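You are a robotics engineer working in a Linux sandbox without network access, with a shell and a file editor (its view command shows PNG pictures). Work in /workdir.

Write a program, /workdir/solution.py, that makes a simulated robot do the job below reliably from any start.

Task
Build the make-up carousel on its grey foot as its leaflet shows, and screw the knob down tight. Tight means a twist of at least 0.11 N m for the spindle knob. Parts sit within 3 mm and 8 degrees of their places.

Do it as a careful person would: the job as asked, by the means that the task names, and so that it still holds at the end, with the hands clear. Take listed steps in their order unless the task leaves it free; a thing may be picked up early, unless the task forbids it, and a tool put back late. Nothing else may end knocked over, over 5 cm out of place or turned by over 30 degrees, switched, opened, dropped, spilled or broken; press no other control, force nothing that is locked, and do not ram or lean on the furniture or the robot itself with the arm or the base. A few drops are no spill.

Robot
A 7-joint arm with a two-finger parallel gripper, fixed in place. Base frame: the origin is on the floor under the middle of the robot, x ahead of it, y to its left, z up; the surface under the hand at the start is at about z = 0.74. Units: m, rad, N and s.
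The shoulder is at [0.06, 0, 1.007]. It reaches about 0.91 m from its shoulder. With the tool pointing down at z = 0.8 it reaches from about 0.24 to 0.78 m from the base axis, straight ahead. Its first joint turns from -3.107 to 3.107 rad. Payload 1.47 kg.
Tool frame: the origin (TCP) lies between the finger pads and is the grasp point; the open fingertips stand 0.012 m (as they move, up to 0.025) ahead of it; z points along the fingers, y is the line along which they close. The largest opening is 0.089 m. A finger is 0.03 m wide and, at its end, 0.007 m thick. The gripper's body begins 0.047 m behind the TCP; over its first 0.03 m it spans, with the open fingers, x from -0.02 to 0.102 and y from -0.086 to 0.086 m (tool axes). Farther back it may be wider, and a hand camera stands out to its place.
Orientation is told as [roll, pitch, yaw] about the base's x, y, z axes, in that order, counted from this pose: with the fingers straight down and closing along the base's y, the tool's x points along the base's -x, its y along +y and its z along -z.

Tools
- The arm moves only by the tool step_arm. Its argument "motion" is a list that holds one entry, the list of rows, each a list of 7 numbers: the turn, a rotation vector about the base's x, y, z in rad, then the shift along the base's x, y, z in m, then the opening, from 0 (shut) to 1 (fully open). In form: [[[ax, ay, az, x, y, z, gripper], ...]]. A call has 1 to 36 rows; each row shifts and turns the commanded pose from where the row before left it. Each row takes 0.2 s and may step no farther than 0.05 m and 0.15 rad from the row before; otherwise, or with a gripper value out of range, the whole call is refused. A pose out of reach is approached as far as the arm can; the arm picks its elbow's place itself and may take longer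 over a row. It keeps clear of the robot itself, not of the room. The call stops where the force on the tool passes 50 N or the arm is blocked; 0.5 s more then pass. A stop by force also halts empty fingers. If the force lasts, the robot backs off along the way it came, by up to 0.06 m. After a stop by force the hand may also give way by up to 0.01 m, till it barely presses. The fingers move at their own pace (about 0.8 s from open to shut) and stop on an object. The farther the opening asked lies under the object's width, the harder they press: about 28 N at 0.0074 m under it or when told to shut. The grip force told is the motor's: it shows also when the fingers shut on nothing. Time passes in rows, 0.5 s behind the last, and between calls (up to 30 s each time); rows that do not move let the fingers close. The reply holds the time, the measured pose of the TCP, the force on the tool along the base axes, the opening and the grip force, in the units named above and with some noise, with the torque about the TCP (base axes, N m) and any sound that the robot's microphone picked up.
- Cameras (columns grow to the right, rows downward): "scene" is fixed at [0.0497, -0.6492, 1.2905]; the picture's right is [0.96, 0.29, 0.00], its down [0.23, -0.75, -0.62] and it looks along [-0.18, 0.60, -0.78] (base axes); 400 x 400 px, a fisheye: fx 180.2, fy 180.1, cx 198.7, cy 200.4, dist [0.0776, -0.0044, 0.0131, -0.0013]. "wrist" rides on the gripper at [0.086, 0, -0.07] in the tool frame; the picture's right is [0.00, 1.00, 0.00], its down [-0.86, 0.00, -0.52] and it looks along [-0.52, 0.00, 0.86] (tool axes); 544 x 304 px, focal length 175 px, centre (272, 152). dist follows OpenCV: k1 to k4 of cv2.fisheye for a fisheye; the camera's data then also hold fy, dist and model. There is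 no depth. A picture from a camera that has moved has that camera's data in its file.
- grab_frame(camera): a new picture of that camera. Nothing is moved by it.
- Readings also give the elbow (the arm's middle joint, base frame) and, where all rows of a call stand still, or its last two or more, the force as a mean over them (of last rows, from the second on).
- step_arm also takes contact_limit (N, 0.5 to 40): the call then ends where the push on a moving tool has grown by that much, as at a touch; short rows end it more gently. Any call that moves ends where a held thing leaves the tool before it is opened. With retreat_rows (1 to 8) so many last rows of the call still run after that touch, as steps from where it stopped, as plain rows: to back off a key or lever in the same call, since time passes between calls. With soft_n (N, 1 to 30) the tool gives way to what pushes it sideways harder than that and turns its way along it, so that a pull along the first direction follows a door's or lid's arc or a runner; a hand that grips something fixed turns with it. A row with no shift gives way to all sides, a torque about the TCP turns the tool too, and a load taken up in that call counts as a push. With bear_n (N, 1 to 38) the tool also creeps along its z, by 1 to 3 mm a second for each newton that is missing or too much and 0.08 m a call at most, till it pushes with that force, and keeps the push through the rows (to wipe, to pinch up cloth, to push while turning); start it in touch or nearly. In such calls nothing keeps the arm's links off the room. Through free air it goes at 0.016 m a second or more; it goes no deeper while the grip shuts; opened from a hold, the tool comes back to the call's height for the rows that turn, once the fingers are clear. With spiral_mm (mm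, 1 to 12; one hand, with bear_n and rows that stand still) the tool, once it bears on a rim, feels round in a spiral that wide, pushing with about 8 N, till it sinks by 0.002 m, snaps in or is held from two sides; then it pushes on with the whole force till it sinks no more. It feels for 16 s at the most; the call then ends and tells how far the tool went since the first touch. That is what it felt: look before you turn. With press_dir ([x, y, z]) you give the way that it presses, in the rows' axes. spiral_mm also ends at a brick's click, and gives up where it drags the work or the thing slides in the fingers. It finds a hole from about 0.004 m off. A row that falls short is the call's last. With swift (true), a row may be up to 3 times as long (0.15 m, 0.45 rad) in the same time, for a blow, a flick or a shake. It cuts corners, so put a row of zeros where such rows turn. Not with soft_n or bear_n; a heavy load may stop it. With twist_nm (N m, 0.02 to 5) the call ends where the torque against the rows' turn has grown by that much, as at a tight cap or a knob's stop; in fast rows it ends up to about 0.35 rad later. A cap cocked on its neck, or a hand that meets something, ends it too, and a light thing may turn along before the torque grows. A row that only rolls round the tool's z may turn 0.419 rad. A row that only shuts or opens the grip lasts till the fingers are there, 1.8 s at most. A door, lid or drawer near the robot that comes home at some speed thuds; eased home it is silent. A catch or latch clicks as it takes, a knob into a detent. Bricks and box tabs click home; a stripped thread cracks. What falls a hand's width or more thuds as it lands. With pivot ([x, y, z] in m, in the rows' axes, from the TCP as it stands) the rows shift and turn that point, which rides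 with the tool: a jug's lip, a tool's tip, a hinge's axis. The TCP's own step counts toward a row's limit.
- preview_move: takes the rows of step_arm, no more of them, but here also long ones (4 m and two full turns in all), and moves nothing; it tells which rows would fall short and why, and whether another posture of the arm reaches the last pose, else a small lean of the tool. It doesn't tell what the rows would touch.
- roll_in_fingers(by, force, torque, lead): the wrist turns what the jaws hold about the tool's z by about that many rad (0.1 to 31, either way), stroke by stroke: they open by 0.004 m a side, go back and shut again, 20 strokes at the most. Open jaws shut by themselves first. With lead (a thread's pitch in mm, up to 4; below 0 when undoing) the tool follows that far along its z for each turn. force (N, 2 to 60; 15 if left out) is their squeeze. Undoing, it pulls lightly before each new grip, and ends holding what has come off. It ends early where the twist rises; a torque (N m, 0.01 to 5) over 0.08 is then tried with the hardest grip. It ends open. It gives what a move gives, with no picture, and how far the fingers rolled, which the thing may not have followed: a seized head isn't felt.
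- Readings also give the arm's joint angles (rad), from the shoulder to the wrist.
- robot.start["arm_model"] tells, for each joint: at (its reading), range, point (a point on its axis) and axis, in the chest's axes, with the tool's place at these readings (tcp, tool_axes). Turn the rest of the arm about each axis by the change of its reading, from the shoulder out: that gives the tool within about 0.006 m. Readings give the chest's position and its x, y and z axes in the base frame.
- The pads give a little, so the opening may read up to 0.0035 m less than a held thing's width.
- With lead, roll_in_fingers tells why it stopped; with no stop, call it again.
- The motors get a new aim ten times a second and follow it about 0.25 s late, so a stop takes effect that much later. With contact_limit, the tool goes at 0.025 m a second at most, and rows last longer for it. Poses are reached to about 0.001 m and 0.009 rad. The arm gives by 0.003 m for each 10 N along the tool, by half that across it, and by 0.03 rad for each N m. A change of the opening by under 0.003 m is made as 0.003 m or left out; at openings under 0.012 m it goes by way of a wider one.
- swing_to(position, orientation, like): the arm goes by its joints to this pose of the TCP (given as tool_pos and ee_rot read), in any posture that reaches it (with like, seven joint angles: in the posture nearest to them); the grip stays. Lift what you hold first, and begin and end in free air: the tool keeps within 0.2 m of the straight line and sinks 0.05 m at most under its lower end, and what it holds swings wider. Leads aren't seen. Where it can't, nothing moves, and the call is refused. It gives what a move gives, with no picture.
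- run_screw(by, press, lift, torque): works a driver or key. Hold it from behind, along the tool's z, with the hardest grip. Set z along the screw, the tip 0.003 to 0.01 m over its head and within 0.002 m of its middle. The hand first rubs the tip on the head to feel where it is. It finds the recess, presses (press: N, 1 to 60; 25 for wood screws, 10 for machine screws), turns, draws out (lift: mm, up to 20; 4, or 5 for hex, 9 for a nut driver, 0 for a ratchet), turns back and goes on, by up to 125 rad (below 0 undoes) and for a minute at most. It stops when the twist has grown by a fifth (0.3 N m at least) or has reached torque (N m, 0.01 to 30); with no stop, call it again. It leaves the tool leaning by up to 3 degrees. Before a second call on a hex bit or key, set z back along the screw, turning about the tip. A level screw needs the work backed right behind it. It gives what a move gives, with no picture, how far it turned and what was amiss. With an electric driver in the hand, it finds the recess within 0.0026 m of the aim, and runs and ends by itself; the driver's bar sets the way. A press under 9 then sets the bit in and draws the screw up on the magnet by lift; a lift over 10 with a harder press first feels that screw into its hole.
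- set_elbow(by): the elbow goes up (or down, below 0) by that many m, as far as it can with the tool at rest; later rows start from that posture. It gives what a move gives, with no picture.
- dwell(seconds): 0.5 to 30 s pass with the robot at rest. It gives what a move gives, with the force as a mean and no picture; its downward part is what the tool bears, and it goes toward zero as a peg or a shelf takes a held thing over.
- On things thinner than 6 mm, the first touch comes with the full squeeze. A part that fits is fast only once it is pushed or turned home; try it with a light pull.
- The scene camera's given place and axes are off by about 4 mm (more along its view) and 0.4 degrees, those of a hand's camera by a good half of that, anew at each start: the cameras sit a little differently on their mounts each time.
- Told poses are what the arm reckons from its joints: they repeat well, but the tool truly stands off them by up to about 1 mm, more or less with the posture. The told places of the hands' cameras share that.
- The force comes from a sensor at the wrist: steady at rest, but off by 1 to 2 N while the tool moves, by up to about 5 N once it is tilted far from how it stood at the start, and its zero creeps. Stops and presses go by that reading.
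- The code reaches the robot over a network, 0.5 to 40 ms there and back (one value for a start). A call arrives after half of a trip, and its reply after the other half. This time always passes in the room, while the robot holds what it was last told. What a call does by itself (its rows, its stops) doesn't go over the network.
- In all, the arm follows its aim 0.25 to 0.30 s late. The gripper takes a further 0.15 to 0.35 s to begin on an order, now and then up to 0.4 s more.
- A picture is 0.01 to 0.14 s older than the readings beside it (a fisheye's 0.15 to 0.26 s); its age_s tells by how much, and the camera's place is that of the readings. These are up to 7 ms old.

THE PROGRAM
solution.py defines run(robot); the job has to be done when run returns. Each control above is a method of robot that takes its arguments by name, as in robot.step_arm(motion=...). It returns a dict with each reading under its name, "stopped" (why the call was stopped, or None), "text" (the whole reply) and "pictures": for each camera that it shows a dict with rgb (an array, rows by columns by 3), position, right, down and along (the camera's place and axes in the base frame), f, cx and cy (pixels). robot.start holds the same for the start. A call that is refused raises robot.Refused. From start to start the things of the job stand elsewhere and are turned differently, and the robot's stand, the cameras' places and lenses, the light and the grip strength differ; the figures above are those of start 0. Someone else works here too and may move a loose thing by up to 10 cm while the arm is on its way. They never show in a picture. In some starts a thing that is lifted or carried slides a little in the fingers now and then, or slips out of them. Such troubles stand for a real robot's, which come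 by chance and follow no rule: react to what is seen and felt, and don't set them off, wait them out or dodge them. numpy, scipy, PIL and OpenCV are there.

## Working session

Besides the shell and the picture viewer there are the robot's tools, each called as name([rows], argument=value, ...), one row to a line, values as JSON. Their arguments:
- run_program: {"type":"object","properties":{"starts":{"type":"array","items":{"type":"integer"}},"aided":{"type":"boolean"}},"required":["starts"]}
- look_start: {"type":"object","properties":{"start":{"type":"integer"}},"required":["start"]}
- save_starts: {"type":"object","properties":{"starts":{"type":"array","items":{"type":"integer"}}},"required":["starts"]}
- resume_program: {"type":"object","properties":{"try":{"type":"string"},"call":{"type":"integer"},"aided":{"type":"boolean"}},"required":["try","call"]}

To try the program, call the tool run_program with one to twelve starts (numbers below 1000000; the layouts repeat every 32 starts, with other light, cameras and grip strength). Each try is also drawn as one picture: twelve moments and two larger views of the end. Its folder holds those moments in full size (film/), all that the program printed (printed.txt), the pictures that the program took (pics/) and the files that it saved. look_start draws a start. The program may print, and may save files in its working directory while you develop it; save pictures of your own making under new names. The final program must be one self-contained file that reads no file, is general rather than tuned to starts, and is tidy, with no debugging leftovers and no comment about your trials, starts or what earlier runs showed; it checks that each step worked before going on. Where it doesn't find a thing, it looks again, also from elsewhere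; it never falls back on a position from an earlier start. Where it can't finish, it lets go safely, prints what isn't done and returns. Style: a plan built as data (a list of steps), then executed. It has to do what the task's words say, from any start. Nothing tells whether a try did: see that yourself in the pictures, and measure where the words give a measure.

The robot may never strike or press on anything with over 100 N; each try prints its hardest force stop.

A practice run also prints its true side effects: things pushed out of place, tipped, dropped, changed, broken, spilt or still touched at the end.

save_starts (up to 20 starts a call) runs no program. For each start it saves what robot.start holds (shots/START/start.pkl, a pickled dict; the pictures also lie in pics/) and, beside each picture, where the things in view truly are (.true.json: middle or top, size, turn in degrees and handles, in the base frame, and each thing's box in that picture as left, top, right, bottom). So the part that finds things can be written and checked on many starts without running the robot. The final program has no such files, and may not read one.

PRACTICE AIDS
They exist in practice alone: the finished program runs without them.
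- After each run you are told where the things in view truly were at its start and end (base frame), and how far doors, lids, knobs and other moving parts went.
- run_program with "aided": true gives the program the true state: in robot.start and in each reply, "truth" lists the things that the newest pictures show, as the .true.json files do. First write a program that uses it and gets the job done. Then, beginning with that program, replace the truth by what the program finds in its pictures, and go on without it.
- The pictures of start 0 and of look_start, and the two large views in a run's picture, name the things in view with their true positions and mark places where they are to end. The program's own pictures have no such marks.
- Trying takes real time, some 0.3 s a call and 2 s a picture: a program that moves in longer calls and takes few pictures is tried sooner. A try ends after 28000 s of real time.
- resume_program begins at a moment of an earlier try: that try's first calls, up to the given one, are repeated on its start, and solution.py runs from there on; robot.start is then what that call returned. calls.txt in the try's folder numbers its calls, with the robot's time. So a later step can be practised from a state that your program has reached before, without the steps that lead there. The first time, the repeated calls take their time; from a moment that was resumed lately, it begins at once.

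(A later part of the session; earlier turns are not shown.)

```bash
cd /workdir; cat src/g_build.py
```

```text
# ---------------------------------------------------------------- the builder

KIT = {DISH: 1, DECK: 1, CUP: 4, COLUMN: 1, DIVIDER: 4, COLLAR: 1, KNOB: 1, BALL: 6}
LIKELY = {FOOT: 0.6, DISH: 0.62, DECK: 0.35, CUP: 0.45, COLUMN: 0.42, DIVIDER: 0.3, COLLAR: 0.3, KNOB: 0.3, BALL: 0.2}
SURVEY_HEIGHT = 1070.0
THREAD_PITCH = 1.25


def same_shape_turns(shape):
    return HEADINGS[::24 // shape.order] if shape.order else HEADINGS


class Builder:
    def __init__(self, robot):
        self.robot, self.arm = robot, Arm(robot)
        self.camera = Camera(self.picture())
        self.carousel = None  # the pose of the foot; once the column is on, it turns with the column
        self.built = [Thing(FOOT, Pose())]  # in the carousel's axes
        self.loose = []
        self.held = None  # in the tool's axes
        self.mistakes = []
        self.grid = self.ground = self.table = None
        self.surveys = 0

    # -------- looking

    def picture(self):
        return {**self.arm.reply, "pictures": self.robot.grab_frame(camera="wrist")["pictures"]}

    def look(self):
        return View(self.picture(), self.camera)

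    def placed(self):
        return [thing.carried_by(self.carousel) for thing in self.built]

    def standing_things(self):
        return self.loose + self.placed()

    def in_hand(self):
        return [self.held.carried_by(self.arm.pose)] if self.held else []

    def neighbours(self, thing):
        """What may hide edges of a thing or show beside them."""
        return [other for other in self.standing_things() if other is not thing and apart(other.pose.p, thing.pose.p) < 130]

    def overview(self, radius, side):
        arm = self.arm
        if arm.aim.p[2] < SURVEY_HEIGHT - 20:
            arm.follow(line(arm.aim, arm.aim.at_height(SURVEY_HEIGHT)))
        for farther in (0, 50, 100):
            lean = np.interp(radius + farther, (380, 580), (0.15, 0.4))
            if arm.swing(polar(radius + farther, side, SURVEY_HEIGHT, hand_axes(side + np.pi, -lean))):
                break
        arm.rest()
        picture = self.picture()
        self.camera.learn_wood(picture["pictures"]["wrist"]["rgb"])
        return picture

    def find_foot(self, step):
        """Looks about for the foot, then surveys the table and learns how the camera sits."""
        first, pictures, grid = azimuth(self.arm.pose.p), [], Grid(SHOULDER, 900, 4.0)
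        for side in first + np.radians([0, 30, 60, -30, -60, 90, 120, -90]):
            pictures.append(self.overview(380 + 60 * self.surveys, np.clip(side, -2.6, 2.6)))
            score, _ = likeness(grid, [View(picture, self.camera) for picture in pictures], FOOT)
            if score.max() > LIKELY[FOOT]:
                break
        else:
            self.surveys += 1
            raise Trouble("the foot is not to be seen")
        self.carousel = standing(grid.places[np.unravel_index(score.argmax(), score.shape)])
        views = self.survey()
        fit(views, [], reaches=(7, 6, 5, 4, 3, 2, 1.5), camera_slack=(3, 3, 3, 1e-6, 1e-6, 1e-6))
        for angle in (np.pi, np.pi / 3, 5 * np.pi / 3):
            self.travel(Pose(self.carousel.p + 190 * UP, hand_axes(azimuth(self.carousel.p) + angle)))
            views.append(self.look())
        self.carousel = search(views[-3:], self.placed(), 10, np.arange(12)[:, None] * np.pi / 36 * UP) @ self.carousel
        large = [[Thing(thing.shape, self.fitted(thing, views[:-3], 6)[0])] for thing in self.loose if thing.shape in (DISH, DECK)]
        (move, *_), support = fit(views, [self.placed()] + large, (3, 3, 0.5, 1e-5, 1e-5, 0.05), reaches=(3, 3, 2.5, 2.5, *REACHES[2:]),
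                                  camera_slack=(2.5, 2.5, 2.5, 0.005, 0.005, 0.005))
        self.carousel = (move @ self.carousel).at_height(TABLE)
        self.note("carousel", self.carousel, support[0])
        if support[0] < 0.25:
            raise Trouble("the foot does not show clearly")

    def survey(self):
        """Looks over the table, each time from other places, for the loose parts and for what is in the way."""
        self.arm.jaws = FULL_OPENING
        middle, wider = azimuth(self.carousel.p) + np.radians((0, 11, -11)[self.surveys % 3]), 1 + 0.15 * min(self.surveys, 2)
        self.surveys += 1
        places = [(380, side) for side in (50, 20, -10, -40, -70)] + [(580, side) for side in (-60, -42, -24, -6, 12, 30)]
        pictures = [self.overview(radius, middle + wider * np.radians(side)) for radius, side in places]
        views = [View(picture, self.camera) for picture in pictures]
        coarse, self.grid = Grid(self.carousel.p, 720, 4.0), Grid(self.carousel.p, 720, 2.0)
        cells = coarse.cells(self.grid.places)
        self.table = table_top(coarse, views)[cells]
        heights = obstacle_heights(coarse, views)[cells] * cv2.erode(self.table, disc(4))
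        self.loose = []
        self.find_parts(views, self.table * (cv2.erode(heights, disc(6)) < 200))
        for thing in self.standing_things():
            spread = self.grid.distances(thing.pose.p) < thing.shape.radius + 10
            heights[spread] = np.minimum(heights[spread], RACK_TOP if thing.shape is DIVIDER else 0)
        self.ground = cv2.morphologyEx(cv2.morphologyEx(heights, cv2.MORPH_CLOSE, disc(4)), cv2.MORPH_OPEN, disc(2))
        return views

    def find_parts(self, views, allowed):
        grid = Grid(self.carousel.p, 720, 2.5)
        allowed = allowed[self.grid.cells(grid.places)] * (grid.distances(SHOULDER) < 930)
        for shape, count in KIT.items():
            missing = count - sum(thing.shape is shape for thing in self.built)
            if missing:
                score, yaws = likeness(grid, views, shape)
                for _ in range(missing):
                    pose = self.best_place(grid, score * allowed, yaws, shape)
                    if pose is None:
                        break
                    self.loose.append(Thing(shape, pose))
                    if shape is not BALL:
                        self.loose[-1].pose = self.fitted(self.loose[-1], sorted(views, key=lambda view: apart(view.pose.p, pose.p))[:4], 9)[0]

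    def best_place(self, grid, score, yaws, shape, but=None):
        """The likeliest pose for the shape that no other thing takes up, or None."""
        score = score.copy()
        for thing in self.standing_things() + [thing for thing in self.mistakes if thing.shape is shape]:
            if thing is not but:
                sizes = [14 if kind is DIVIDER else kind.radius - 2 for kind in (shape, thing.shape)]
                score[grid.distances(thing.pose.p) < sum(sizes)] = 0
        best = np.unravel_index(score.argmax(), score.shape)
        if score[best] > LIKELY[shape]:
            return standing(grid.places[best], yaws[best], TABLE + (RACK_FLOOR if shape is DIVIDER else 0))

    def fitted(self, thing, views, span):
        """The thing's pose by its edges, and the share of them that the views confirm."""
        others = self.neighbours(thing)
        yaws = {DIVIDER: (0, -0.1, 0.1, np.pi, np.pi - 0.1, np.pi + 0.1), DECK: np.arange(15) * np.pi / 30, COLUMN: np.arange(15) * np.pi / 30}
        thing = thing.carried_by(search(views, [thing], span, [yaw * UP for yaw in (yaws.get(thing.shape, (0,)) if span > 5 else (0,))], others))
        (move,), (support,) = fit(views, [[thing]], others=others, reaches=REACHES[2:])
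        return move @ thing.pose, support

    def sight(self, thing, views, span):
        """Finds a loose thing anew within span of where it was; tells how far it has moved."""
        grid = Grid(thing.pose.p, span + thing.shape.radius + 40, 1.0 if thing.shape is BALL else 2.0)
        score, yaws = likeness(grid, views, thing.shape)
        distances = grid.distances(thing.pose.p)
        pose = self.best_place(grid, score * (distances < span) * (1 + 0.5 * (distances < 12)), yaws, thing.shape, thing)
        if pose is None:
            self.loose.remove(thing)
            raise Trouble(f"the {thing.shape.name} is not where it was")
        before = thing.pose
        if thing.shape is BALL:
            thing.pose = pose
        else:
            moved = apart(pose.p, before.p) > 12
            thing.pose = pose if moved else before
            thing.pose, support = self.fitted(thing, views, 12 if moved else 4)
            self.note("sight", thing, support)
        return apart(thing.pose.p, before.p)

    def measure_carousel(self, views):
        """Brings the carousel's pose up to date, also where it has been moved or turned."""
        turns = [yaw * UP for yaw in (0, -0.06, 0.06, -0.12, 0.12)]
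        self.carousel = search(views, self.placed(), 3, turns, self.in_hand()) @ self.carousel
        (move,), (support,) = fit(views, [self.placed()], (2, 2, 1e-3, 1e-5, 1e-5, 0.05), self.in_hand(), REACHES[2:])
        self.carousel = move @ self.carousel
        self.note("carousel", self.carousel, support)

    def note(self, *what):
        pass

    # -------- moving

    def room(self, but=None, more=()):
        return Room(self.grid, self.ground, [thing for thing in self.standing_things() if thing is not but] + list(more))

    def carried_points(self):
        hand = hand_points(self.arm.jaws)
        return np.vstack([hand, self.held.pose(self.held.shape.cloud[::3])]) if self.held else hand

    def travel(self, goal):
        """Up, over and down to the goal, on the lowest way that is clear."""
        room, points, start = self.room(), self.carried_points(), self.arm.aim
        for height in TABLE + CARRY_HEIGHT + np.array([0, 40, 90, 140]):
            up, over = [pose.raised(max(0.0, height - pose(points)[:, 2].min())) for pose in (start, goal)]
            for pull in (None, 0, 100):
                corners = [up, over]
                if pull is not None:
                    radius = max(260.0, min(apart(pose.p, SHOULDER) for pose in corners) - pull)
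                    corners[1:1] = [polar(radius, azimuth(pose.p), pose.p[2], pose.R) for pose in corners]
                way = arc(up, corners[1], self.arm.twist)
                for here, there in zip(corners[1:], corners[2:]):
                    way += arc(here, there, twist(here))
                if all(spare_reach(pose) > -6 and room.gap(pose.raised(-12)(points)) >= 3 for pose in way[1:-1]):
                    self.arm.go_straight(up)
                    self.arm.straighten()
                    self.arm.go(way)
                    self.arm.straighten()
                    return self.arm.go_straight(goal)
        raise Trouble("there is no clear way")

    # -------- taking a part

    def seat_cost(self, room, held, seats):
        """The cheapest of the seats (poses of the part) for this hold, and its cost."""
        grip = GRIPS[held.shape]
        hand, back = hand_points(grip.width, grip.width + 8), held.pose.inverse()
        costs = [room.cost(seat @ back, hand, TABLE + CARRY_HEIGHT + (seat @ back).p[2] - seat.p[2]) for seat in seats]
        return min(zip(costs, range(len(seats))))

    def best_grasp(self, things, seats=None, pitches=PITCHES, more=()):
        """The cheapest (cost, thing, tool pose) that takes one of the things and, with seats, also puts it there."""
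        best, whole_room = (np.inf, None, None), self.room()
        for thing in things:
            grip, room = GRIPS[thing.shape], self.room(thing, more)
            hand = hand_points(grip.width, grip.width + grip.play)
            for pitch in pitches:
                tilted, known = 4 * abs(pitch) + 0.5 * (pitch != 0), {}
                if tilted >= best[0]:
                    break
                options = [(tilted + room.cost(tool, hand, tool.p[2] + CARRY_HEIGHT), tool) for tool in grasps(thing, pitch)]
                for cost, tool in sorted(options, key=lambda option: option[0]):
                    if cost >= best[0]:
                        break
                    if seats:
                        held = Thing(thing.shape, tool.inverse() @ thing.pose)
                        key = tuple(np.round(np.r_[held.pose.p, held.pose.R[0] * thing.shape.order], 1))
                        if key not in known:
                            known[key] = self.seat_cost(whole_room, held, seats)[0]
                        cost += known[key]
                    if cost < best[0]:
                        best = (cost, thing, tool)
        return best

    def take(self, thing, choose):
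        """Looks at the thing from high and from low, then grips and lifts it; choose gives the tool pose for that."""
        arm, grip = self.arm, GRIPS[thing.shape]
        arm.jaws = grip.width + grip.play
        for _ in range(4):
            tool = choose()
            if tool is None:
                raise Trouble(f"the hand cannot get at the {thing.shape.name}")
            hold = thing.pose.inverse() @ tool
            aside = 60 * tool.R[:, 1] * np.sign(tool.R[:, 1] @ (self.carousel.p - tool.p)) if thing.shape is DIVIDER else np.zeros(3)
            self.travel(tool.raised(130).shifted(aside))
            views, yaw = [self.look()], thing.pose.yaw
            if self.sight(thing, views, 130) > 8:
                continue
            if thing.shape is not DIVIDER:
                hold = Pose(R=spin(yaw - thing.pose.yaw)) @ hold
            above = (thing.pose @ hold).raised(thing.shape.height - grip.level + grip.depth + 14)
            arm.go(line(arm.aim, above.at_height(arm.aim.p[2])) + line(above.at_height(arm.aim.p[2]), above))
            views.append(self.look())
            if self.sight(thing, views[-1:] if thing.shape is not DIVIDER else views, 130) < 6:
                break
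        else:
            raise Trouble(f"the {thing.shape.name} does not stay put")
        tool = thing.pose @ hold
        arm.go_straight(tool.at_height(arm.aim.p[2]))
        if not arm.feel(tool, 5.0, 3.0) and arm.pose.p[2] > tool.p[2] + 2.5:
            raise Trouble(f"something is in the way of the fingers at the {thing.shape.name}")
        arm.set_jaws(grip.width - grip.squeeze)
        self.loose.remove(thing)
        self.held = Thing(thing.shape, arm.pose.inverse() @ thing.pose)
        self.held.pose.p[1] *= bool(grip.rim)
        self.check_opening()
        view = self.look()
        if thing.shape is not BALL:
            slack = (0.3, 0.5, 1e-3, 1e-5, 1e-5, 0.01) if thing.shape is DIVIDER else (2, 2, 1e-3, 1e-5, 1e-5, 0.05)
            frame = Pose(thing.pose.p, spin(heading_and_lean(tool.R)[0]))
            (gripped,), others = self.in_hand(), self.neighbours(thing)
            if thing.shape is not DIVIDER:
                gripped = gripped.carried_by(search([view], [gripped], 3, others=others))
            (move,), (support,) = fit([view], [[gripped]], slack, others, REACHES[2:], frame)
            self.held.pose = view.tool.inverse() @ move @ gripped.pose
            self.note("gripped", self.held, support)
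        arm.go_straight(arm.aim.raised(20), 7.0)
        self.check_opening()

    def check_opening(self):
        shape = self.held.shape
        if not -3.0 < self.arm.opening - GRIPS[shape].width < 3.5 or self.arm.opening < 1.2:
            raise Trouble(f"the {shape.name} is not in the fingers")

    def check_hold(self, view):
        self.check_opening()
        if self.held.shape is not BALL:
            held = self.held.carried_by(view.tool)
            (move,), (support,) = fit([view], [[held]], (2, 0.5, 2, 0.02, 0.05, 0.02), self.placed(), frame=view.tool)
            self.note("hold", held.carried_by(view.tool.inverse() @ move), support)

    def let_go(self):
        self.arm.set_jaws(GRIPS[self.held.shape].width + 9)
        self.held = None
        self.arm.go_straight(self.arm.aim.raised(30), 10.0)

    # -------- making room

    def free_seats(self, shape):
        """Poses on the open table, well within reach and away from the carousel, the roomiest first."""
        room, grid = self.room(), self.grid
        space = cv2.distanceTransform(np.uint8((room.widened[0] < 5) * self.table), cv2.DIST_L2, 3) * grid.cell - shape.radius
        radius = grid.distances(SHOULDER)
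        merit = (np.minimum(space, 70) - 0.03 * grid.distances(self.arm.pose.p) - 0.5 * np.maximum(0, np.abs(radius - 470) - 150)
                 - np.maximum(0, 190 + shape.radius - grid.distances(self.carousel.p)) - 1e3 * (space < 10))
        for _ in range(8):
            place = grid.places[np.unravel_index(merit.argmax(), merit.shape)]
            merit[grid.distances(place) < 40] = -np.inf
            yield [standing(place, yaw) for yaw in HEADINGS]

    def set_down(self):
        """Stands the held part on a free spot of the table."""
        room, shape = self.room(), self.held.shape
        options = [(self.seat_cost(room, self.held, seats), rank, seats) for rank, seats in enumerate(self.free_seats(shape))]
        (cost, index), _, seats = min(options, key=lambda option: option[0][0] + 0.2 * option[1])
        if cost == np.inf:
            raise Trouble(f"there is no room to set the {shape.name} down")
        tool = seats[index] @ self.held.pose.inverse()
        self.travel(tool.raised(25))
        self.check_opening()
        self.arm.feel(tool.raised(-3), 4.0)
        self.let_go()
        self.loose.append(Thing(shape, seats[index]))

    def set_aside(self, thing):
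        self.take(thing, lambda: self.best_grasp([thing])[2])
        self.set_down()

    def make_room(self, step):
        """Moves the parts away that the finished carousel would hem in."""
        finished = [Thing(later.shape, self.carousel @ later.seat) for later in PLAN if later.shape in (DISH, DECK)]
        for thing in list(self.loose):
            if thing.shape in (COLUMN, COLLAR, KNOB, CUP) and apart(thing.pose.p, self.carousel.p) < 190:
                if self.best_grasp([thing], more=finished)[0] > 3.4:
                    self.set_aside(thing)

    # -------- putting a part in

    def seats(self, step):
        return [self.carousel @ step.seat @ Pose(step.drop * UP, spin(yaw)) for yaw in same_shape_turns(step.shape)]

    def fetch(self, step):
        things = [thing for thing in self.loose if thing.shape is step.shape]
        if not things:
            raise Trouble(f"no {step.shape.name} is to be seen")
        pitches = PITCHES[:1] if step.shape is KNOB else PITCHES
        cost, thing, _ = self.best_grasp(things, self.seats(step), pitches)
        if cost == np.inf:
            self.set_aside(self.best_grasp(things)[1] or things[0])
            thing = self.loose[-1]
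        self.take(thing, lambda: self.best_grasp([thing], self.seats(step), pitches)[2])

    def insert(self, step):
        """Carries the held part over its seat and lowers it in; gives the seat in the carousel's axes."""
        arm, shape = self.arm, step.shape
        cost, index = self.seat_cost(self.room(), self.held, self.seats(step))
        self.note("seat cost", cost)
        seat = step.seat @ Pose(R=spin(same_shape_turns(shape)[index]))

        def tool(height, out=0.0, across=0.0, yaw=0.0):
            return self.carousel @ seat @ Pose([out, across, height], spin(yaw)) @ self.held.pose.inverse()

        high = tool(CARRY_HEIGHT + 15 - seat.p[2])
        self.check_hold(self.look())
        self.travel(high.shifted(high.R[:, 1] * np.sign(self.held.pose.p[1]) * 1.3 * GRIPS[shape].rim))
        view = self.look()
        self.check_hold(view)
        self.measure_carousel([view])
        arm.go_straight(tool(CARRY_HEIGHT + 15 - seat.p[2]))
        for out, across, yaw in step.tries:
            hover = tool(max(step.entry, step.drop) + 6, out + step.out, across, yaw)
            arm.go_straight(hover, 30.0)
            arm.go_straight(hover)
            self.check_hold(self.look())
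            left = self.lower(lambda height: tool(height, out + step.out * (height > 25), across, yaw), step)
            self.note("lowered", left)
            if left < step.drop + 2.0:
                return seat
            arm.follow(line(arm.aim, arm.aim.at_height(hover.p[2]), 8.0))
            self.check_opening()
        raise Trouble(f"the {shape.name} does not go in")

    def lower(self, tool, step):
        """Lowers the part, giving way sideways where it rubs; tells how far it then is above its seat."""
        arm, rested, given = self.arm, self.arm.force, np.zeros(3)
        levels = [level for level in (step.entry - 7, step.entry - 22, 26, 24) if step.drop + 10 < level < step.entry]
        for level in sorted(levels, reverse=True) + [step.drop - 1.0 * (step.drop == 0)]:
            for catch in range(5):
                reached = arm.feel(tool(level).shifted(given), step.push * (1 + 0.3 * catch), 2.0 if level < 12 or level > step.entry - 23 else 4.0)
                arm.rest()
                left, push = arm.pose.p[2] - tool(0).p[2], arm.force - rested
                self.note("  level", level, reached, left, push)
                if np.hypot(*push[:2]) > 1.0:
                    given += np.clip(0.18 * push, -1, 1) * [1, 1, 0]
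                if reached or left < step.drop + 0.8:
                    break
                if left > step.entry - 2.5 or catch == 4:
                    return left
        return left

    def put_in(self, step):
        if not self.held:
            self.fetch(step)
        seat = self.insert(step)
        if step.shape is KNOB:
            self.start_thread()
        self.let_go()
        self.built.append(Thing(step.shape, seat))
        self.inspect(step)

    def inspect(self, step):
        part = self.built[-1]
        if step.shape is BALL:
            self.note("seated", self.look())
            return
        self.arm.jaws = 70.0
        heading = heading_and_lean(self.arm.aim.R)[0]
        self.travel(Pose(self.carousel.p + 200 * UP, hand_axes(heading)))
        view = self.look()
        self.measure_carousel([view])
        *rest, part = self.placed()
        (move,), (support,) = fit([view], [[part]], (2, 2, 3, 0.05, 0.05, 0.1), rest)
        self.note("seated", part.carried_by(part.pose.inverse() @ move), support)

    # -------- the knob

    def turned_about_spindle(self, angle):
        axis = Pose(self.carousel.p)
        return (axis @ Pose(R=spin(-angle)) @ axis.inverse() @ self.arm.aim).raised(-angle * THREAD_PITCH / (2 * np.pi))

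    def start_thread(self):
        self.arm.follow([self.turned_about_spindle(0.1 * k) for k in range(1, 9)], twist_nm=0.08)

    def screw_down(self, step):
        """Runs the knob down its thread, then tightens it while bearing on it, so that the foot does not turn along."""
        arm, knob, grip = self.arm, self.built[-1], GRIPS[KNOB]
        arm.jaws = grip.width + 12
        hold = next(grasps(Thing(KNOB, self.carousel @ knob.pose), 0.0)).p
        tool = Pose(hold, hand_axes(azimuth(hold) + np.pi))
        self.travel(tool.raised(25))
        arm.go_straight(tool.raised(25))
        if not arm.feel(tool, 5.0):
            raise Trouble("something is in the way of the fingers at the knob")
        for _ in range(6):
            arm.note(self.robot.roll_in_fingers(by=12.0, force=15.0, torque=0.06, lead=THREAD_PITCH))
            arm.aim, arm.jaws = arm.pose, arm.opening
            self.note("rolled", arm.reply["stopped"], arm.reply["fingers rolled"], arm.pose.p, arm.twist)
            knob.pose = knob.pose.at_height(max(step.seat.p[2], knob.pose.p[2] - arm.reply["fingers rolled"] * THREAD_PITCH / (2 * np.pi)))
            if arm.reply["stopped"]:
                break
        arm.go_straight(Pose(arm.aim.p, tool.R))
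        slack = arm.reply["torque"][2]
        arm.set_jaws(grip.width - grip.squeeze)
        self.note("gripped knob", arm.opening, arm.force, arm.reply["torque"])
        twists = [0.0]
        for _ in range(16):
            arm.follow([self.turned_about_spindle(0.01 * min(k, 5)) for k in range(1, 9)], bear_n=14.0)
            arm.aim = arm.pose
            twists.append(arm.reply["torque"][2] - slack)
            self.note("turned", arm.reply["stopped"], arm.twist, arm.force, arm.reply["torque"], arm.pose.p)
            if twists[-1] > 0.24 or min(twists[-2:]) > 0.155:
                break
        else:
            raise Trouble("the knob does not get tight")
        arm.set_jaws(grip.width + 12)
        arm.go_straight(arm.aim.raised(30), 10.0)
        knob.pose = step.seat
        self.inspect(step)

    # -------- when a step fails

    def recover(self):
        arm = self.arm
        arm.aim = arm.pose
        if self.held:
            try:
                self.check_opening()
                return
            except Trouble:
                self.note("LOST", self.held, arm.pose, self.look())
                name, self.held = self.held.shape.name, None
                self.survey()
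                self.note("LIES", name)
                raise SystemExit
        arm.follow(line(arm.aim, arm.aim.raised(40), 8.0))
        self.survey()

    def carry_out(self, step):
        for _ in range(3):
            try:
                step.action(self, step)
                return True
            except (Trouble, self.robot.Refused) as trouble:
                self.note("TROUBLE", trouble)
                self.recover()
        return False


class Step(NamedTuple):
    title: str
    action: Callable
    shape: Shape = None
    seat: Pose = None  # the part's place in the carousel's axes
    entry: float = 0.0  # how far above its seat the part first meets something
    push: float = 6.0  # the force at which lowering stops, N
    drop: float = 0.0  # how far above its seat it is let go
    out: float = 0.0  # how far outward it is held while it enters
    tries: tuple = ((0, 0, 0), (0, 0, 0), (1.6, 0, 0), (-1.6, 0, 0), (0, 1.6, 0), (0, -1.6, 0))  # shifts and turns to try, in this order


def round_the_axis(count, radius, z, first=0.0):
    return [Pose(R=spin(first + k * 2 * np.pi / count)) @ Pose([radius, 0, z]) for k in range(count)]


SIDEWAYS = tuple((0, across, 0) for across in (0, 0.8, -0.8, 0, 1.6, -1.6, 2.4, -2.4))
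PLAN = [
    Step("find the foot and the parts", Builder.find_foot),
    Step("make room round the foot", Builder.make_room),
    *[Step(f"ball {k + 1} into its seat", Builder.put_in, BALL, seat, 0, 4, 11.5) for k, seat in enumerate(round_the_axis(6, SEAT_CIRCLE, 12))],
    Step("dish over the spindle", Builder.put_in, DISH, Pose(28 * UP), 116, 8),
    Step("column over the spindle", Builder.put_in, COLUMN, Pose(32 * UP), 112, 7),
    *[Step(f"divider {k + 1} into its groove", Builder.put_in, DIVIDER, seat, 85.4, 5, out=1.3, tries=SIDEWAYS) for k, seat in enumerate(round_the_axis(4, 45.7, 32))],
    Step("deck onto the column", Builder.put_in, DECK, Pose(117 * UP), 27, 5),
    Step("collar over the spindle", Builder.put_in, COLLAR, Pose(123 * UP), 21, 6),
    Step("knob onto the spindle", Builder.put_in, KNOB, Pose(141.3 * UP), 3, 5),
    Step("screw the knob down tight", Builder.screw_down, KNOB, Pose(134 * UP)),
    *[Step(f"cup {k + 1} into its hole", Builder.put_in, CUP, seat, 20, 2.5, 15.5) for k, seat in enumerate(round_the_axis(4, HOLE_CIRCLE, 101.5, np.pi / 4))],
]


def run(robot):
    builder = Builder(robot)
    for step in PLAN:
        builder.note("STEP", step.title)
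        if not builder.carry_out(step):
            print("not done:", step.title)
            break
    builder.overview(380, azimuth(builder.carousel.p))
```

```bash
cd /workdir; cat src/z_debug.py; cat dev.py; cat exp/resume.py; cat summ.py; ls src exp runs
```

```text
# ---- development only
import pickle, time, traceback, sys
np.set_printoptions(suppress=True, precision=2, linewidth=200)
SHOTS = []
RESCUE = True
NAMES = {shape.name: shape for shape in KIT}
def _fmt(x):
    if isinstance(x, Thing): return f"{x.shape.name} {_fmt(x.pose)}"
    if isinstance(x, Pose): return f"{x.p.round(2)} r{turn_vector(x.R).round(3).tolist()}"
    if isinstance(x, View): return "view"
    if isinstance(x, (float, np.floating)): return f"{x:.2f}"
    return str(x)
def _truth(b, shape, near):
    T = [t for t in (getattr(b, 'truth', None) or []) if t['name'].split()[-1] == shape.name]
    if not T: return ""
    c = near(shape.height / 2 * UP)
    t = min(T, key=lambda t: np.linalg.norm(1000 * np.array(t['centre']) - c))
    return f" | err {(c - 1000 * np.array(t['centre'])).round(1)} yaw {np.degrees(wrap(near.yaw - np.radians(t['yaw']), 2 * np.pi / shape.order)) if shape.order else 0:.0f} tilt {t['tilt']}"
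def _note(b, *what):
    extra = ""
    if what[0] == "sight": extra = _truth(b, what[1].shape, what[1].pose)
    if what[0] in ("gripped", "hold"): extra = _truth(b, what[1].shape, b.arm.pose @ what[1].pose)
    if what[0] == "foot": extra = _truth(b, FOOT, b.carousel) + _truth(b, KNOB, b.carousel @ b.built[-1].pose)
    if what[0] == "carousel": extra = _truth(b, FOOT, what[1])
    if what[0] == "seated": extra = _truth(b, b.built[-1].shape, b.carousel @ b.built[-1].pose)
    if what[0] == "LIES": extra = str({(tuple(t['centre']), t['tilt'], t['yaw']) for x in SHOTS[-11:] for t in x['truth'] or [] if t['name'].endswith(what[1])})
    if what[0] == "TROUBLE": extra = " || " + b.arm.reply["text"][:0] + str([l for l in b.arm.reply["text"].splitlines() if "reach" in l or "stop" in l])[:200]
    LOG.write(f"[{b.arm.reply['clock']:.0f} #{len(SHOTS) - 1} c{CALLS[0]}] " + " ".join(map(_fmt, what)) + extra + "\n"); LOG.flush()
Builder.note = _note
def _true_loose(b, truth):
    out = []
    for t in truth or []:
        shape, c = NAMES.get(t['name'].split()[-1]), 1000 * np.array(t['centre'])
        if shape and c[2] - shape.height / 2 < TABLE + 10 and (t['tilt'] < 5 or shape is BALL) and apart(c, b.carousel.p) > 70:
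            out.append(Thing(shape, standing(c, np.radians(t['yaw']) * (shape.order > 0), TABLE if c[2] - shape.height / 2 < TABLE + 2 else c[2] - shape.height / 2)))
    return out
def _picture(b):
    r = b.robot.grab_frame(camera="wrist"); b.truth = r.get("truth")
    f = sys._getframe(1); tag = []
    while f and f.f_code.co_name != "carry_out": tag.append(f.f_code.co_name); f = f.f_back
    SHOTS.append(dict(pic=r["pictures"]["wrist"], truth=b.truth, tag=tag[:4], reply={k: v for k, v in {**b.arm.reply, **r}.items() if k not in ("truth", "pictures", "text")}, state=_state(b)))
    if RESCUE and b.truth and getattr(b, "loose", None) and "survey" not in tag:
        T = _true_loose(b, b.truth)
        for t in T:
            same = [l for l in b.loose if l.shape is t.shape]
            if b.held and b.held.shape is t.shape and apart(t.pose.p, (b.arm.pose @ b.held.pose).p) < 20: continue
            if same and min(apart(l.pose.p, t.pose.p) for l in same) > 12:
                free = [l for l in same if min(apart(l.pose.p, u.pose.p) for u in T if u.shape is t.shape) > 12 and apart(l.pose.p, t.pose.p) < 115]
                if free:
                    l = min(free, key=lambda l: apart(l.pose.p, t.pose.p)); b.note("MOVED", l, "->", t); l.pose = t.pose
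    return {**b.arm.reply, "pictures": r["pictures"]}
def _state(b):
    P = lambda p: (p.p.copy(), p.R.copy())
    if not hasattr(b, "surveys"): return None
    return dict(carousel=b.carousel and P(b.carousel), built=[(t.shape.name, P(t.pose)) for t in b.built], loose=[(t.shape.name, P(t.pose)) for t in b.loose],
                held=b.held and (b.held.shape.name, P(b.held.pose)), seat=P(b.camera.seat), wood=b.camera.wood)
Builder.picture = _picture
_find_parts, _sight = Builder.find_parts, Builder.sight
def _find(b, views, allowed):
    if not (RESCUE and b.truth): return _find_parts(b, views, allowed)
    for shot in SHOTS[::-1][:len(views)]:
        for t in _true_loose(b, shot['truth']):
            if sum(l.shape is t.shape for l in b.loose + b.built) < KIT[t.shape] and not any(l.shape is t.shape and apart(l.pose.p, t.pose.p) < 10 for l in b.loose): b.loose.append(t)
def _sight2(b, thing, views, span):
    if not (RESCUE and b.truth): return _sight(b, thing, views, span)
    before = thing.pose
    t = min([t for t in _true_loose(b, b.truth) if t.shape is thing.shape] or [Thing(thing.shape, before)], key=lambda t: apart(t.pose.p, before.p))
    try: _sight(b, thing, views, span)
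    except Trouble: b.loose.append(thing); thing.pose = Pose()
    if apart(thing.pose.p, t.pose.p) > 3.5 or (thing.shape.order and abs(wrap(thing.pose.yaw - t.pose.yaw, 2 * np.pi / thing.shape.order)) > 0.06):
        b.note("RESCUE", thing, "->", t); thing.pose = t.pose
    thing.pose = thing.pose.at_height(t.pose.p[2])
    return apart(thing.pose.p, before.p)
Builder.find_parts, Builder.sight = _find, _sight2
_init = Builder.__init__
def _new(b, robot):
    global B
    B = b; _init(b, robot)
Builder.__init__ = _new
CALLS = [0]
class _Counting:
    def __init__(self, robot): self.robot = robot
    def __getattr__(self, name):
        value = getattr(self.robot, name)
        if name in ("start", "Refused"): return value
        def call(**kw):
            CALLS[0] += 1
            try: r = value(**kw)
            except self.robot.Refused as e: LOG.write(f"   REFUSED {name} {np.round(kw['position'], 2) if name == 'swing_to' else ''} {str(e)[:200]}\n"); raise
            if name == "swing_to": LOG.write(f"   elbow {np.array(B.arm.reply['joint angles'])} -> {np.array(r['joint angles'])} {1000 * (np.array(r['tool_pos']) - B.arm.reply['tool_pos'])} {r['clock'] - B.arm.reply['clock']:.1f}s\n")
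            if r.get("sound") or "sound" in r.get("text", ""): LOG.write(f"   SOUND c{CALLS[0]} {[l for l in r['text'].splitlines() if 'sound' in l]}\n")
            return r
        return call
_run = run
def run(robot):
    global LOG
    LOG = open("log.txt", "w"); t0 = time.process_time()
    try: _run(_Counting(robot))
    except BaseException: print(traceback.format_exc()[-40:]); LOG.write(traceback.format_exc())
    pickle.dump(dict(shots=SHOTS, ground=B.ground, table=B.table, corner=B.grid and B.grid.corner), open("shots.pkl", "wb"))
import pickle, glob, json, numpy as np, cv2
def surveys():
    out={}
    for f in sorted(glob.glob('runs/007_start[237]/survey.pkl')+glob.glob('runs/008_*/survey.pkl')):
        out[int(f.split('start')[1].split('/')[0])]=pickle.load(open(f,'rb'))
    return out
def truth(s,S):
    T={}
    L=[t for x in S for t in x['truth']]
    for c in ['wrist','scene']: L+=json.load(open(f'shots/{s}/pics/000_{c}.true.json'))['things']
    for t in L: T[(t['name'].split()[-1],tuple(t['centre']))]=t
    by={}
    for (n,c),t in T.items(): by.setdefault(n,[]).append(np.r_[np.array(c)*1000,np.radians(t['yaw'])])
    return by
def sheet(ims,cols,name,scale=1):
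    ims=list(ims)
    while len(ims)%cols: ims.append(ims[0]*0)
    im=np.vstack([np.hstack(ims[i:i+cols]) for i in range(0,len(ims),cols)])
    if scale!=1: im=cv2.resize(im,None,fx=scale,fy=scale,interpolation=cv2.INTER_AREA if scale<1 else cv2.INTER_CUBIC)
    cv2.imwrite(name,im)
def load(files='a_base c_shapes d_vision', subs=()):
    src=''.join(open(f'src/{f}.py').read() for f in files.split())
    for a,b in subs:
        assert a in src, a
        src=src.replace(a,b)
    ns={}; exec(compile(src,'sol','exec'),ns); return ns
def as_reply(x): return dict(x['reply'],pictures=dict(wrist=x['pic']))
def views_of(ns,S):
    cam=ns['Camera'](as_reply(S[0]))
    for x in S[:8]: cam.learn_wood(x['pic']['rgb'])
    return cam,[ns['View'](as_reply(x),cam) for x in S]
def overlay(ns,view,bodies,size=440,label='',others=(),pad=14):
    T=ns['traces']([view],[ns['Thing'](s,p) for s,p in bodies],others); U=[view.project(t.points)[0] for t in T]
    col=np.concatenate([t.sides.sum(0) for t in T]) if T else [0,0]
    u=np.vstack(U) if U else np.array([[200,100.],[340,240]])
    lo=u.min(0);hi=u.max(0);c=(lo+hi)/2;k=(size-20)/((hi-lo).max()+pad)
    M=np.array([[k,0,size/2-k*c[0]],[0,k,size/2-k*c[1]]]); im=cv2.warpAffine(view.rgb[...,::-1],M,(size,size),flags=cv2.INTER_CUBIC)
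    for x,q in zip((u-c)*k+size/2,col): cv2.circle(im,tuple(np.round(x*8).astype(int)),9,[(0,0,0),(0,0,255),(255,0,0)][q],-1,cv2.LINE_AA,3)
    cv2.putText(im,label,(5,15),0,.5,(0,0,255)); return im

def shots(run):
    return pickle.load(open(glob.glob(f'runs/{run}/shots.pkl')[0],'rb'))
def restore(ns,shot,first):
    """camera and view for a saved shot"""
    cam=ns['Camera'](as_reply(first))
    st=shot['state']
    if st: cam.seat=ns['Pose'](*st['seat']); cam.wood=st['wood']
    return cam
def view_at(ns,S,k,cam=None):
    return ns['View'](as_reply(S[k]),cam or restore(ns,S[k],S[0]))
def true_things(shot,name=None):
    return [(t['name'].split()[-1],1000*np.array(t['centre']),t) for t in shot['truth'] or [] if name is None or t['name'].split()[-1]==name]
def true_bodies(ns,shot):
    """upright true things as (shape,pose)"""
    out=[]; SH={ns[n].name:ns[n] for n in 'FOOT BALL DISH COLUMN DIVIDER DECK COLLAR KNOB CUP'.split()}
    for n,c,t in true_things(shot):
        if n in SH and (t['tilt']<3 or n=='ball'):
            s=SH[n]; z=c[2]-s.height/2
            if abs(z-740)<1.2: z=740
            out.append((s,ns['standing'](c,np.radians(t['yaw'])*(s.order>0),z)))
    return out
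def splat(ns,v,bodies):
    depth=np.full(v.rgb.shape[:2],1e4,np.float32); lab=np.full(depth.shape,-1)
    for i,(s,p) in enumerate(bodies):
        u,d=v.project(p(s.cloud)); u=np.round(u).astype(int); ok=(u[:,0]>=0)&(u[:,0]<544)&(u[:,1]>=0)&(u[:,1]<304)&(d>20)
        if not ok.any(): continue
        D=np.full(depth.shape,1e4,np.float32); np.minimum.at(D,(u[ok,1],u[ok,0]),d[ok])
        k=int(2*175/np.median(d[ok])*1.3)+2; D=cv2.morphologyEx(D,cv2.MORPH_OPEN,np.ones((k|1,k|1),np.uint8))
        lab[D<depth]=i; depth=np.minimum(depth,D)
    return lab

def survey_sets(ns):
    """yields (name, views, truth dict name->list of xyz yaw)"""
    for s,S in surveys().items():
        cam,V=views_of(ns,S[:8]); ns['fit'](V,[],reaches=(7,6,5,4,3,2,1.5),camera_slack=(3,3,3,1e-6,1e-6,1e-6)) if V[0].opening>85 else None
        yield f'old{s}',V,truth(s,S)
    for f in sorted(glob.glob('runs/02[148]*/shots.pkl')+glob.glob('runs/0[3-9]*/shots.pkl')):
        S=pickle.load(open(f,'rb'))['shots']; ks=[k for k,x in enumerate(S) if 'survey' in x['tag']][:11]
        if len(ks)<11 or not S[ks[0]]['truth'] or f[5:8] in ('020',): continue
        cam=restore(ns,S[-1],S[0]); cam.seat=ns['Pose'](); V=[ns['View'](as_reply(S[k]),cam) for k in ks]
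        ns['fit'](V,[],reaches=(7,6,5,4,3,2,1.5),camera_slack=(3,3,3,1e-6,1e-6,1e-6))
        T={}
        for k in ks:
            for n,c,t in true_things(S[k]): T[(n,tuple(np.round(c/4)))]=np.r_[c,np.radians(t['yaw'])]
        by={}
        for (n,_),x in T.items(): by.setdefault(n,[]).append(x)
        del S
        yield f[5:-10],V,by

def saved_surveys(ns,only=None):
    for name,V,C,T in pickle.load(open('data/surveys.pkl','rb')):
        if only and name not in only: continue
        cam=object.__new__(ns['Camera']); cam.mount,cam.seat,cam.wood=ns['Pose'](*C['mount']),ns['Pose'](*C['seat']),C['wood']; out=[]
        for x in V:
            tool=ns['Pose'](*x['tool']); c=tool@cam.mount
            pic=dict(rgb=x['rgb'],f=x['focal'],cx=x['centre'][0]+.5,cy=x['centre'][1]+.5,position=c.p/1000,right=c.R[:,0],down=c.R[:,1],along=c.R[:,2])
            out.append(ns['View'](dict(pictures=dict(wrist=pic),opening=x['opening']/1000,tool_pos=tool.p/1000,ee_rot=[0,0,0]),cam))
        yield name,out,T

def revive(robot, run, shot):
    D = pickle.load(open(f"/workdir/runs/{run}/shots.pkl", "rb")); st = D["shots"][shot]["state"]
    b = Builder(robot); names = {**NAMES, "foot": FOOT}
    T = lambda x: Thing(names[x[0]], Pose(*x[1]))
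    b.carousel, b.built, b.loose, b.held = Pose(*st["carousel"]), [T(x) for x in st["built"]], [T(x) for x in st["loose"]], st["held"] and T(st["held"])
    b.camera.seat, b.camera.wood = Pose(*st["seat"]), st["wood"]
    b.grid = Grid(D["corner"] + 720, 720, 2.0); b.ground, b.table, b.surveys = D["ground"], D["table"], 1
    if b.held: b.arm.jaws = GRIPS[b.held.shape].width - GRIPS[b.held.shape].squeeze
    return b
def tr(b, name, near):
    T = [t for t in b.arm.reply.get("truth") or b.truth or [] if t['name'].split()[-1] == name]
    return min(T, key=lambda t: np.linalg.norm(1000 * np.array(t['centre']) - near))
import sys,glob,re
for f in sorted(glob.glob(f'runs/{sys.argv[1]}*/log.txt'),key=lambda f:int(f.split('start')[1].split('/')[0])):
    L=open(f).read().splitlines(); print('==',f); step=''
    for l in L:
        if ' STEP ' in l: step=l.split('STEP')[1]
        if "REFUSED" in l or "MOVED" in l or "RESCUE" in l or "SOUND" in l or 'TROUBLE' in l or 'LOST' in l or 'LIES' in l or l.startswith(('<run','Type','Value','Index','Attr','Key','Name')): print('  ',step,'|',l[:400 if 'LIES' in l else 150])
    print('   last:',step)
exp:
common.py
cup1.py
e1.py
e10.py
e2.py
e3.py
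e4.py
e5.py
e6.py
e7.py
e8.py
e9.py
knob1.py
resume.py

runs:
003_start1
004_start0
005_start0
006_start0
007_start0
007_start2
007_start3
007_start7
008_start0
008_start1
008_start12
008_start14
008_start18
008_start19
008_start22
008_start25
008_start27
008_start31
008_start4
008_start8
009_start0
010_start0
011_start0
012_start0
013_start0
014_start0
015_start0
016_start0
017_start0
018_start0
019_start0
020_start1
020_start2
020_start3
020_start4
020_start5
020_start6
021_start1
021_start2
021_start3
021_start4
023_start1
023_start3
024_start1
025_start1
026_start1
027_start1
028_start0
028_start14
028_start2
028_start27

src:
a_base.py
b_arm.py
c_shapes.py
d_vision.py
e_scene.py
f_grasp.py
g_build.py
z_debug.py
```

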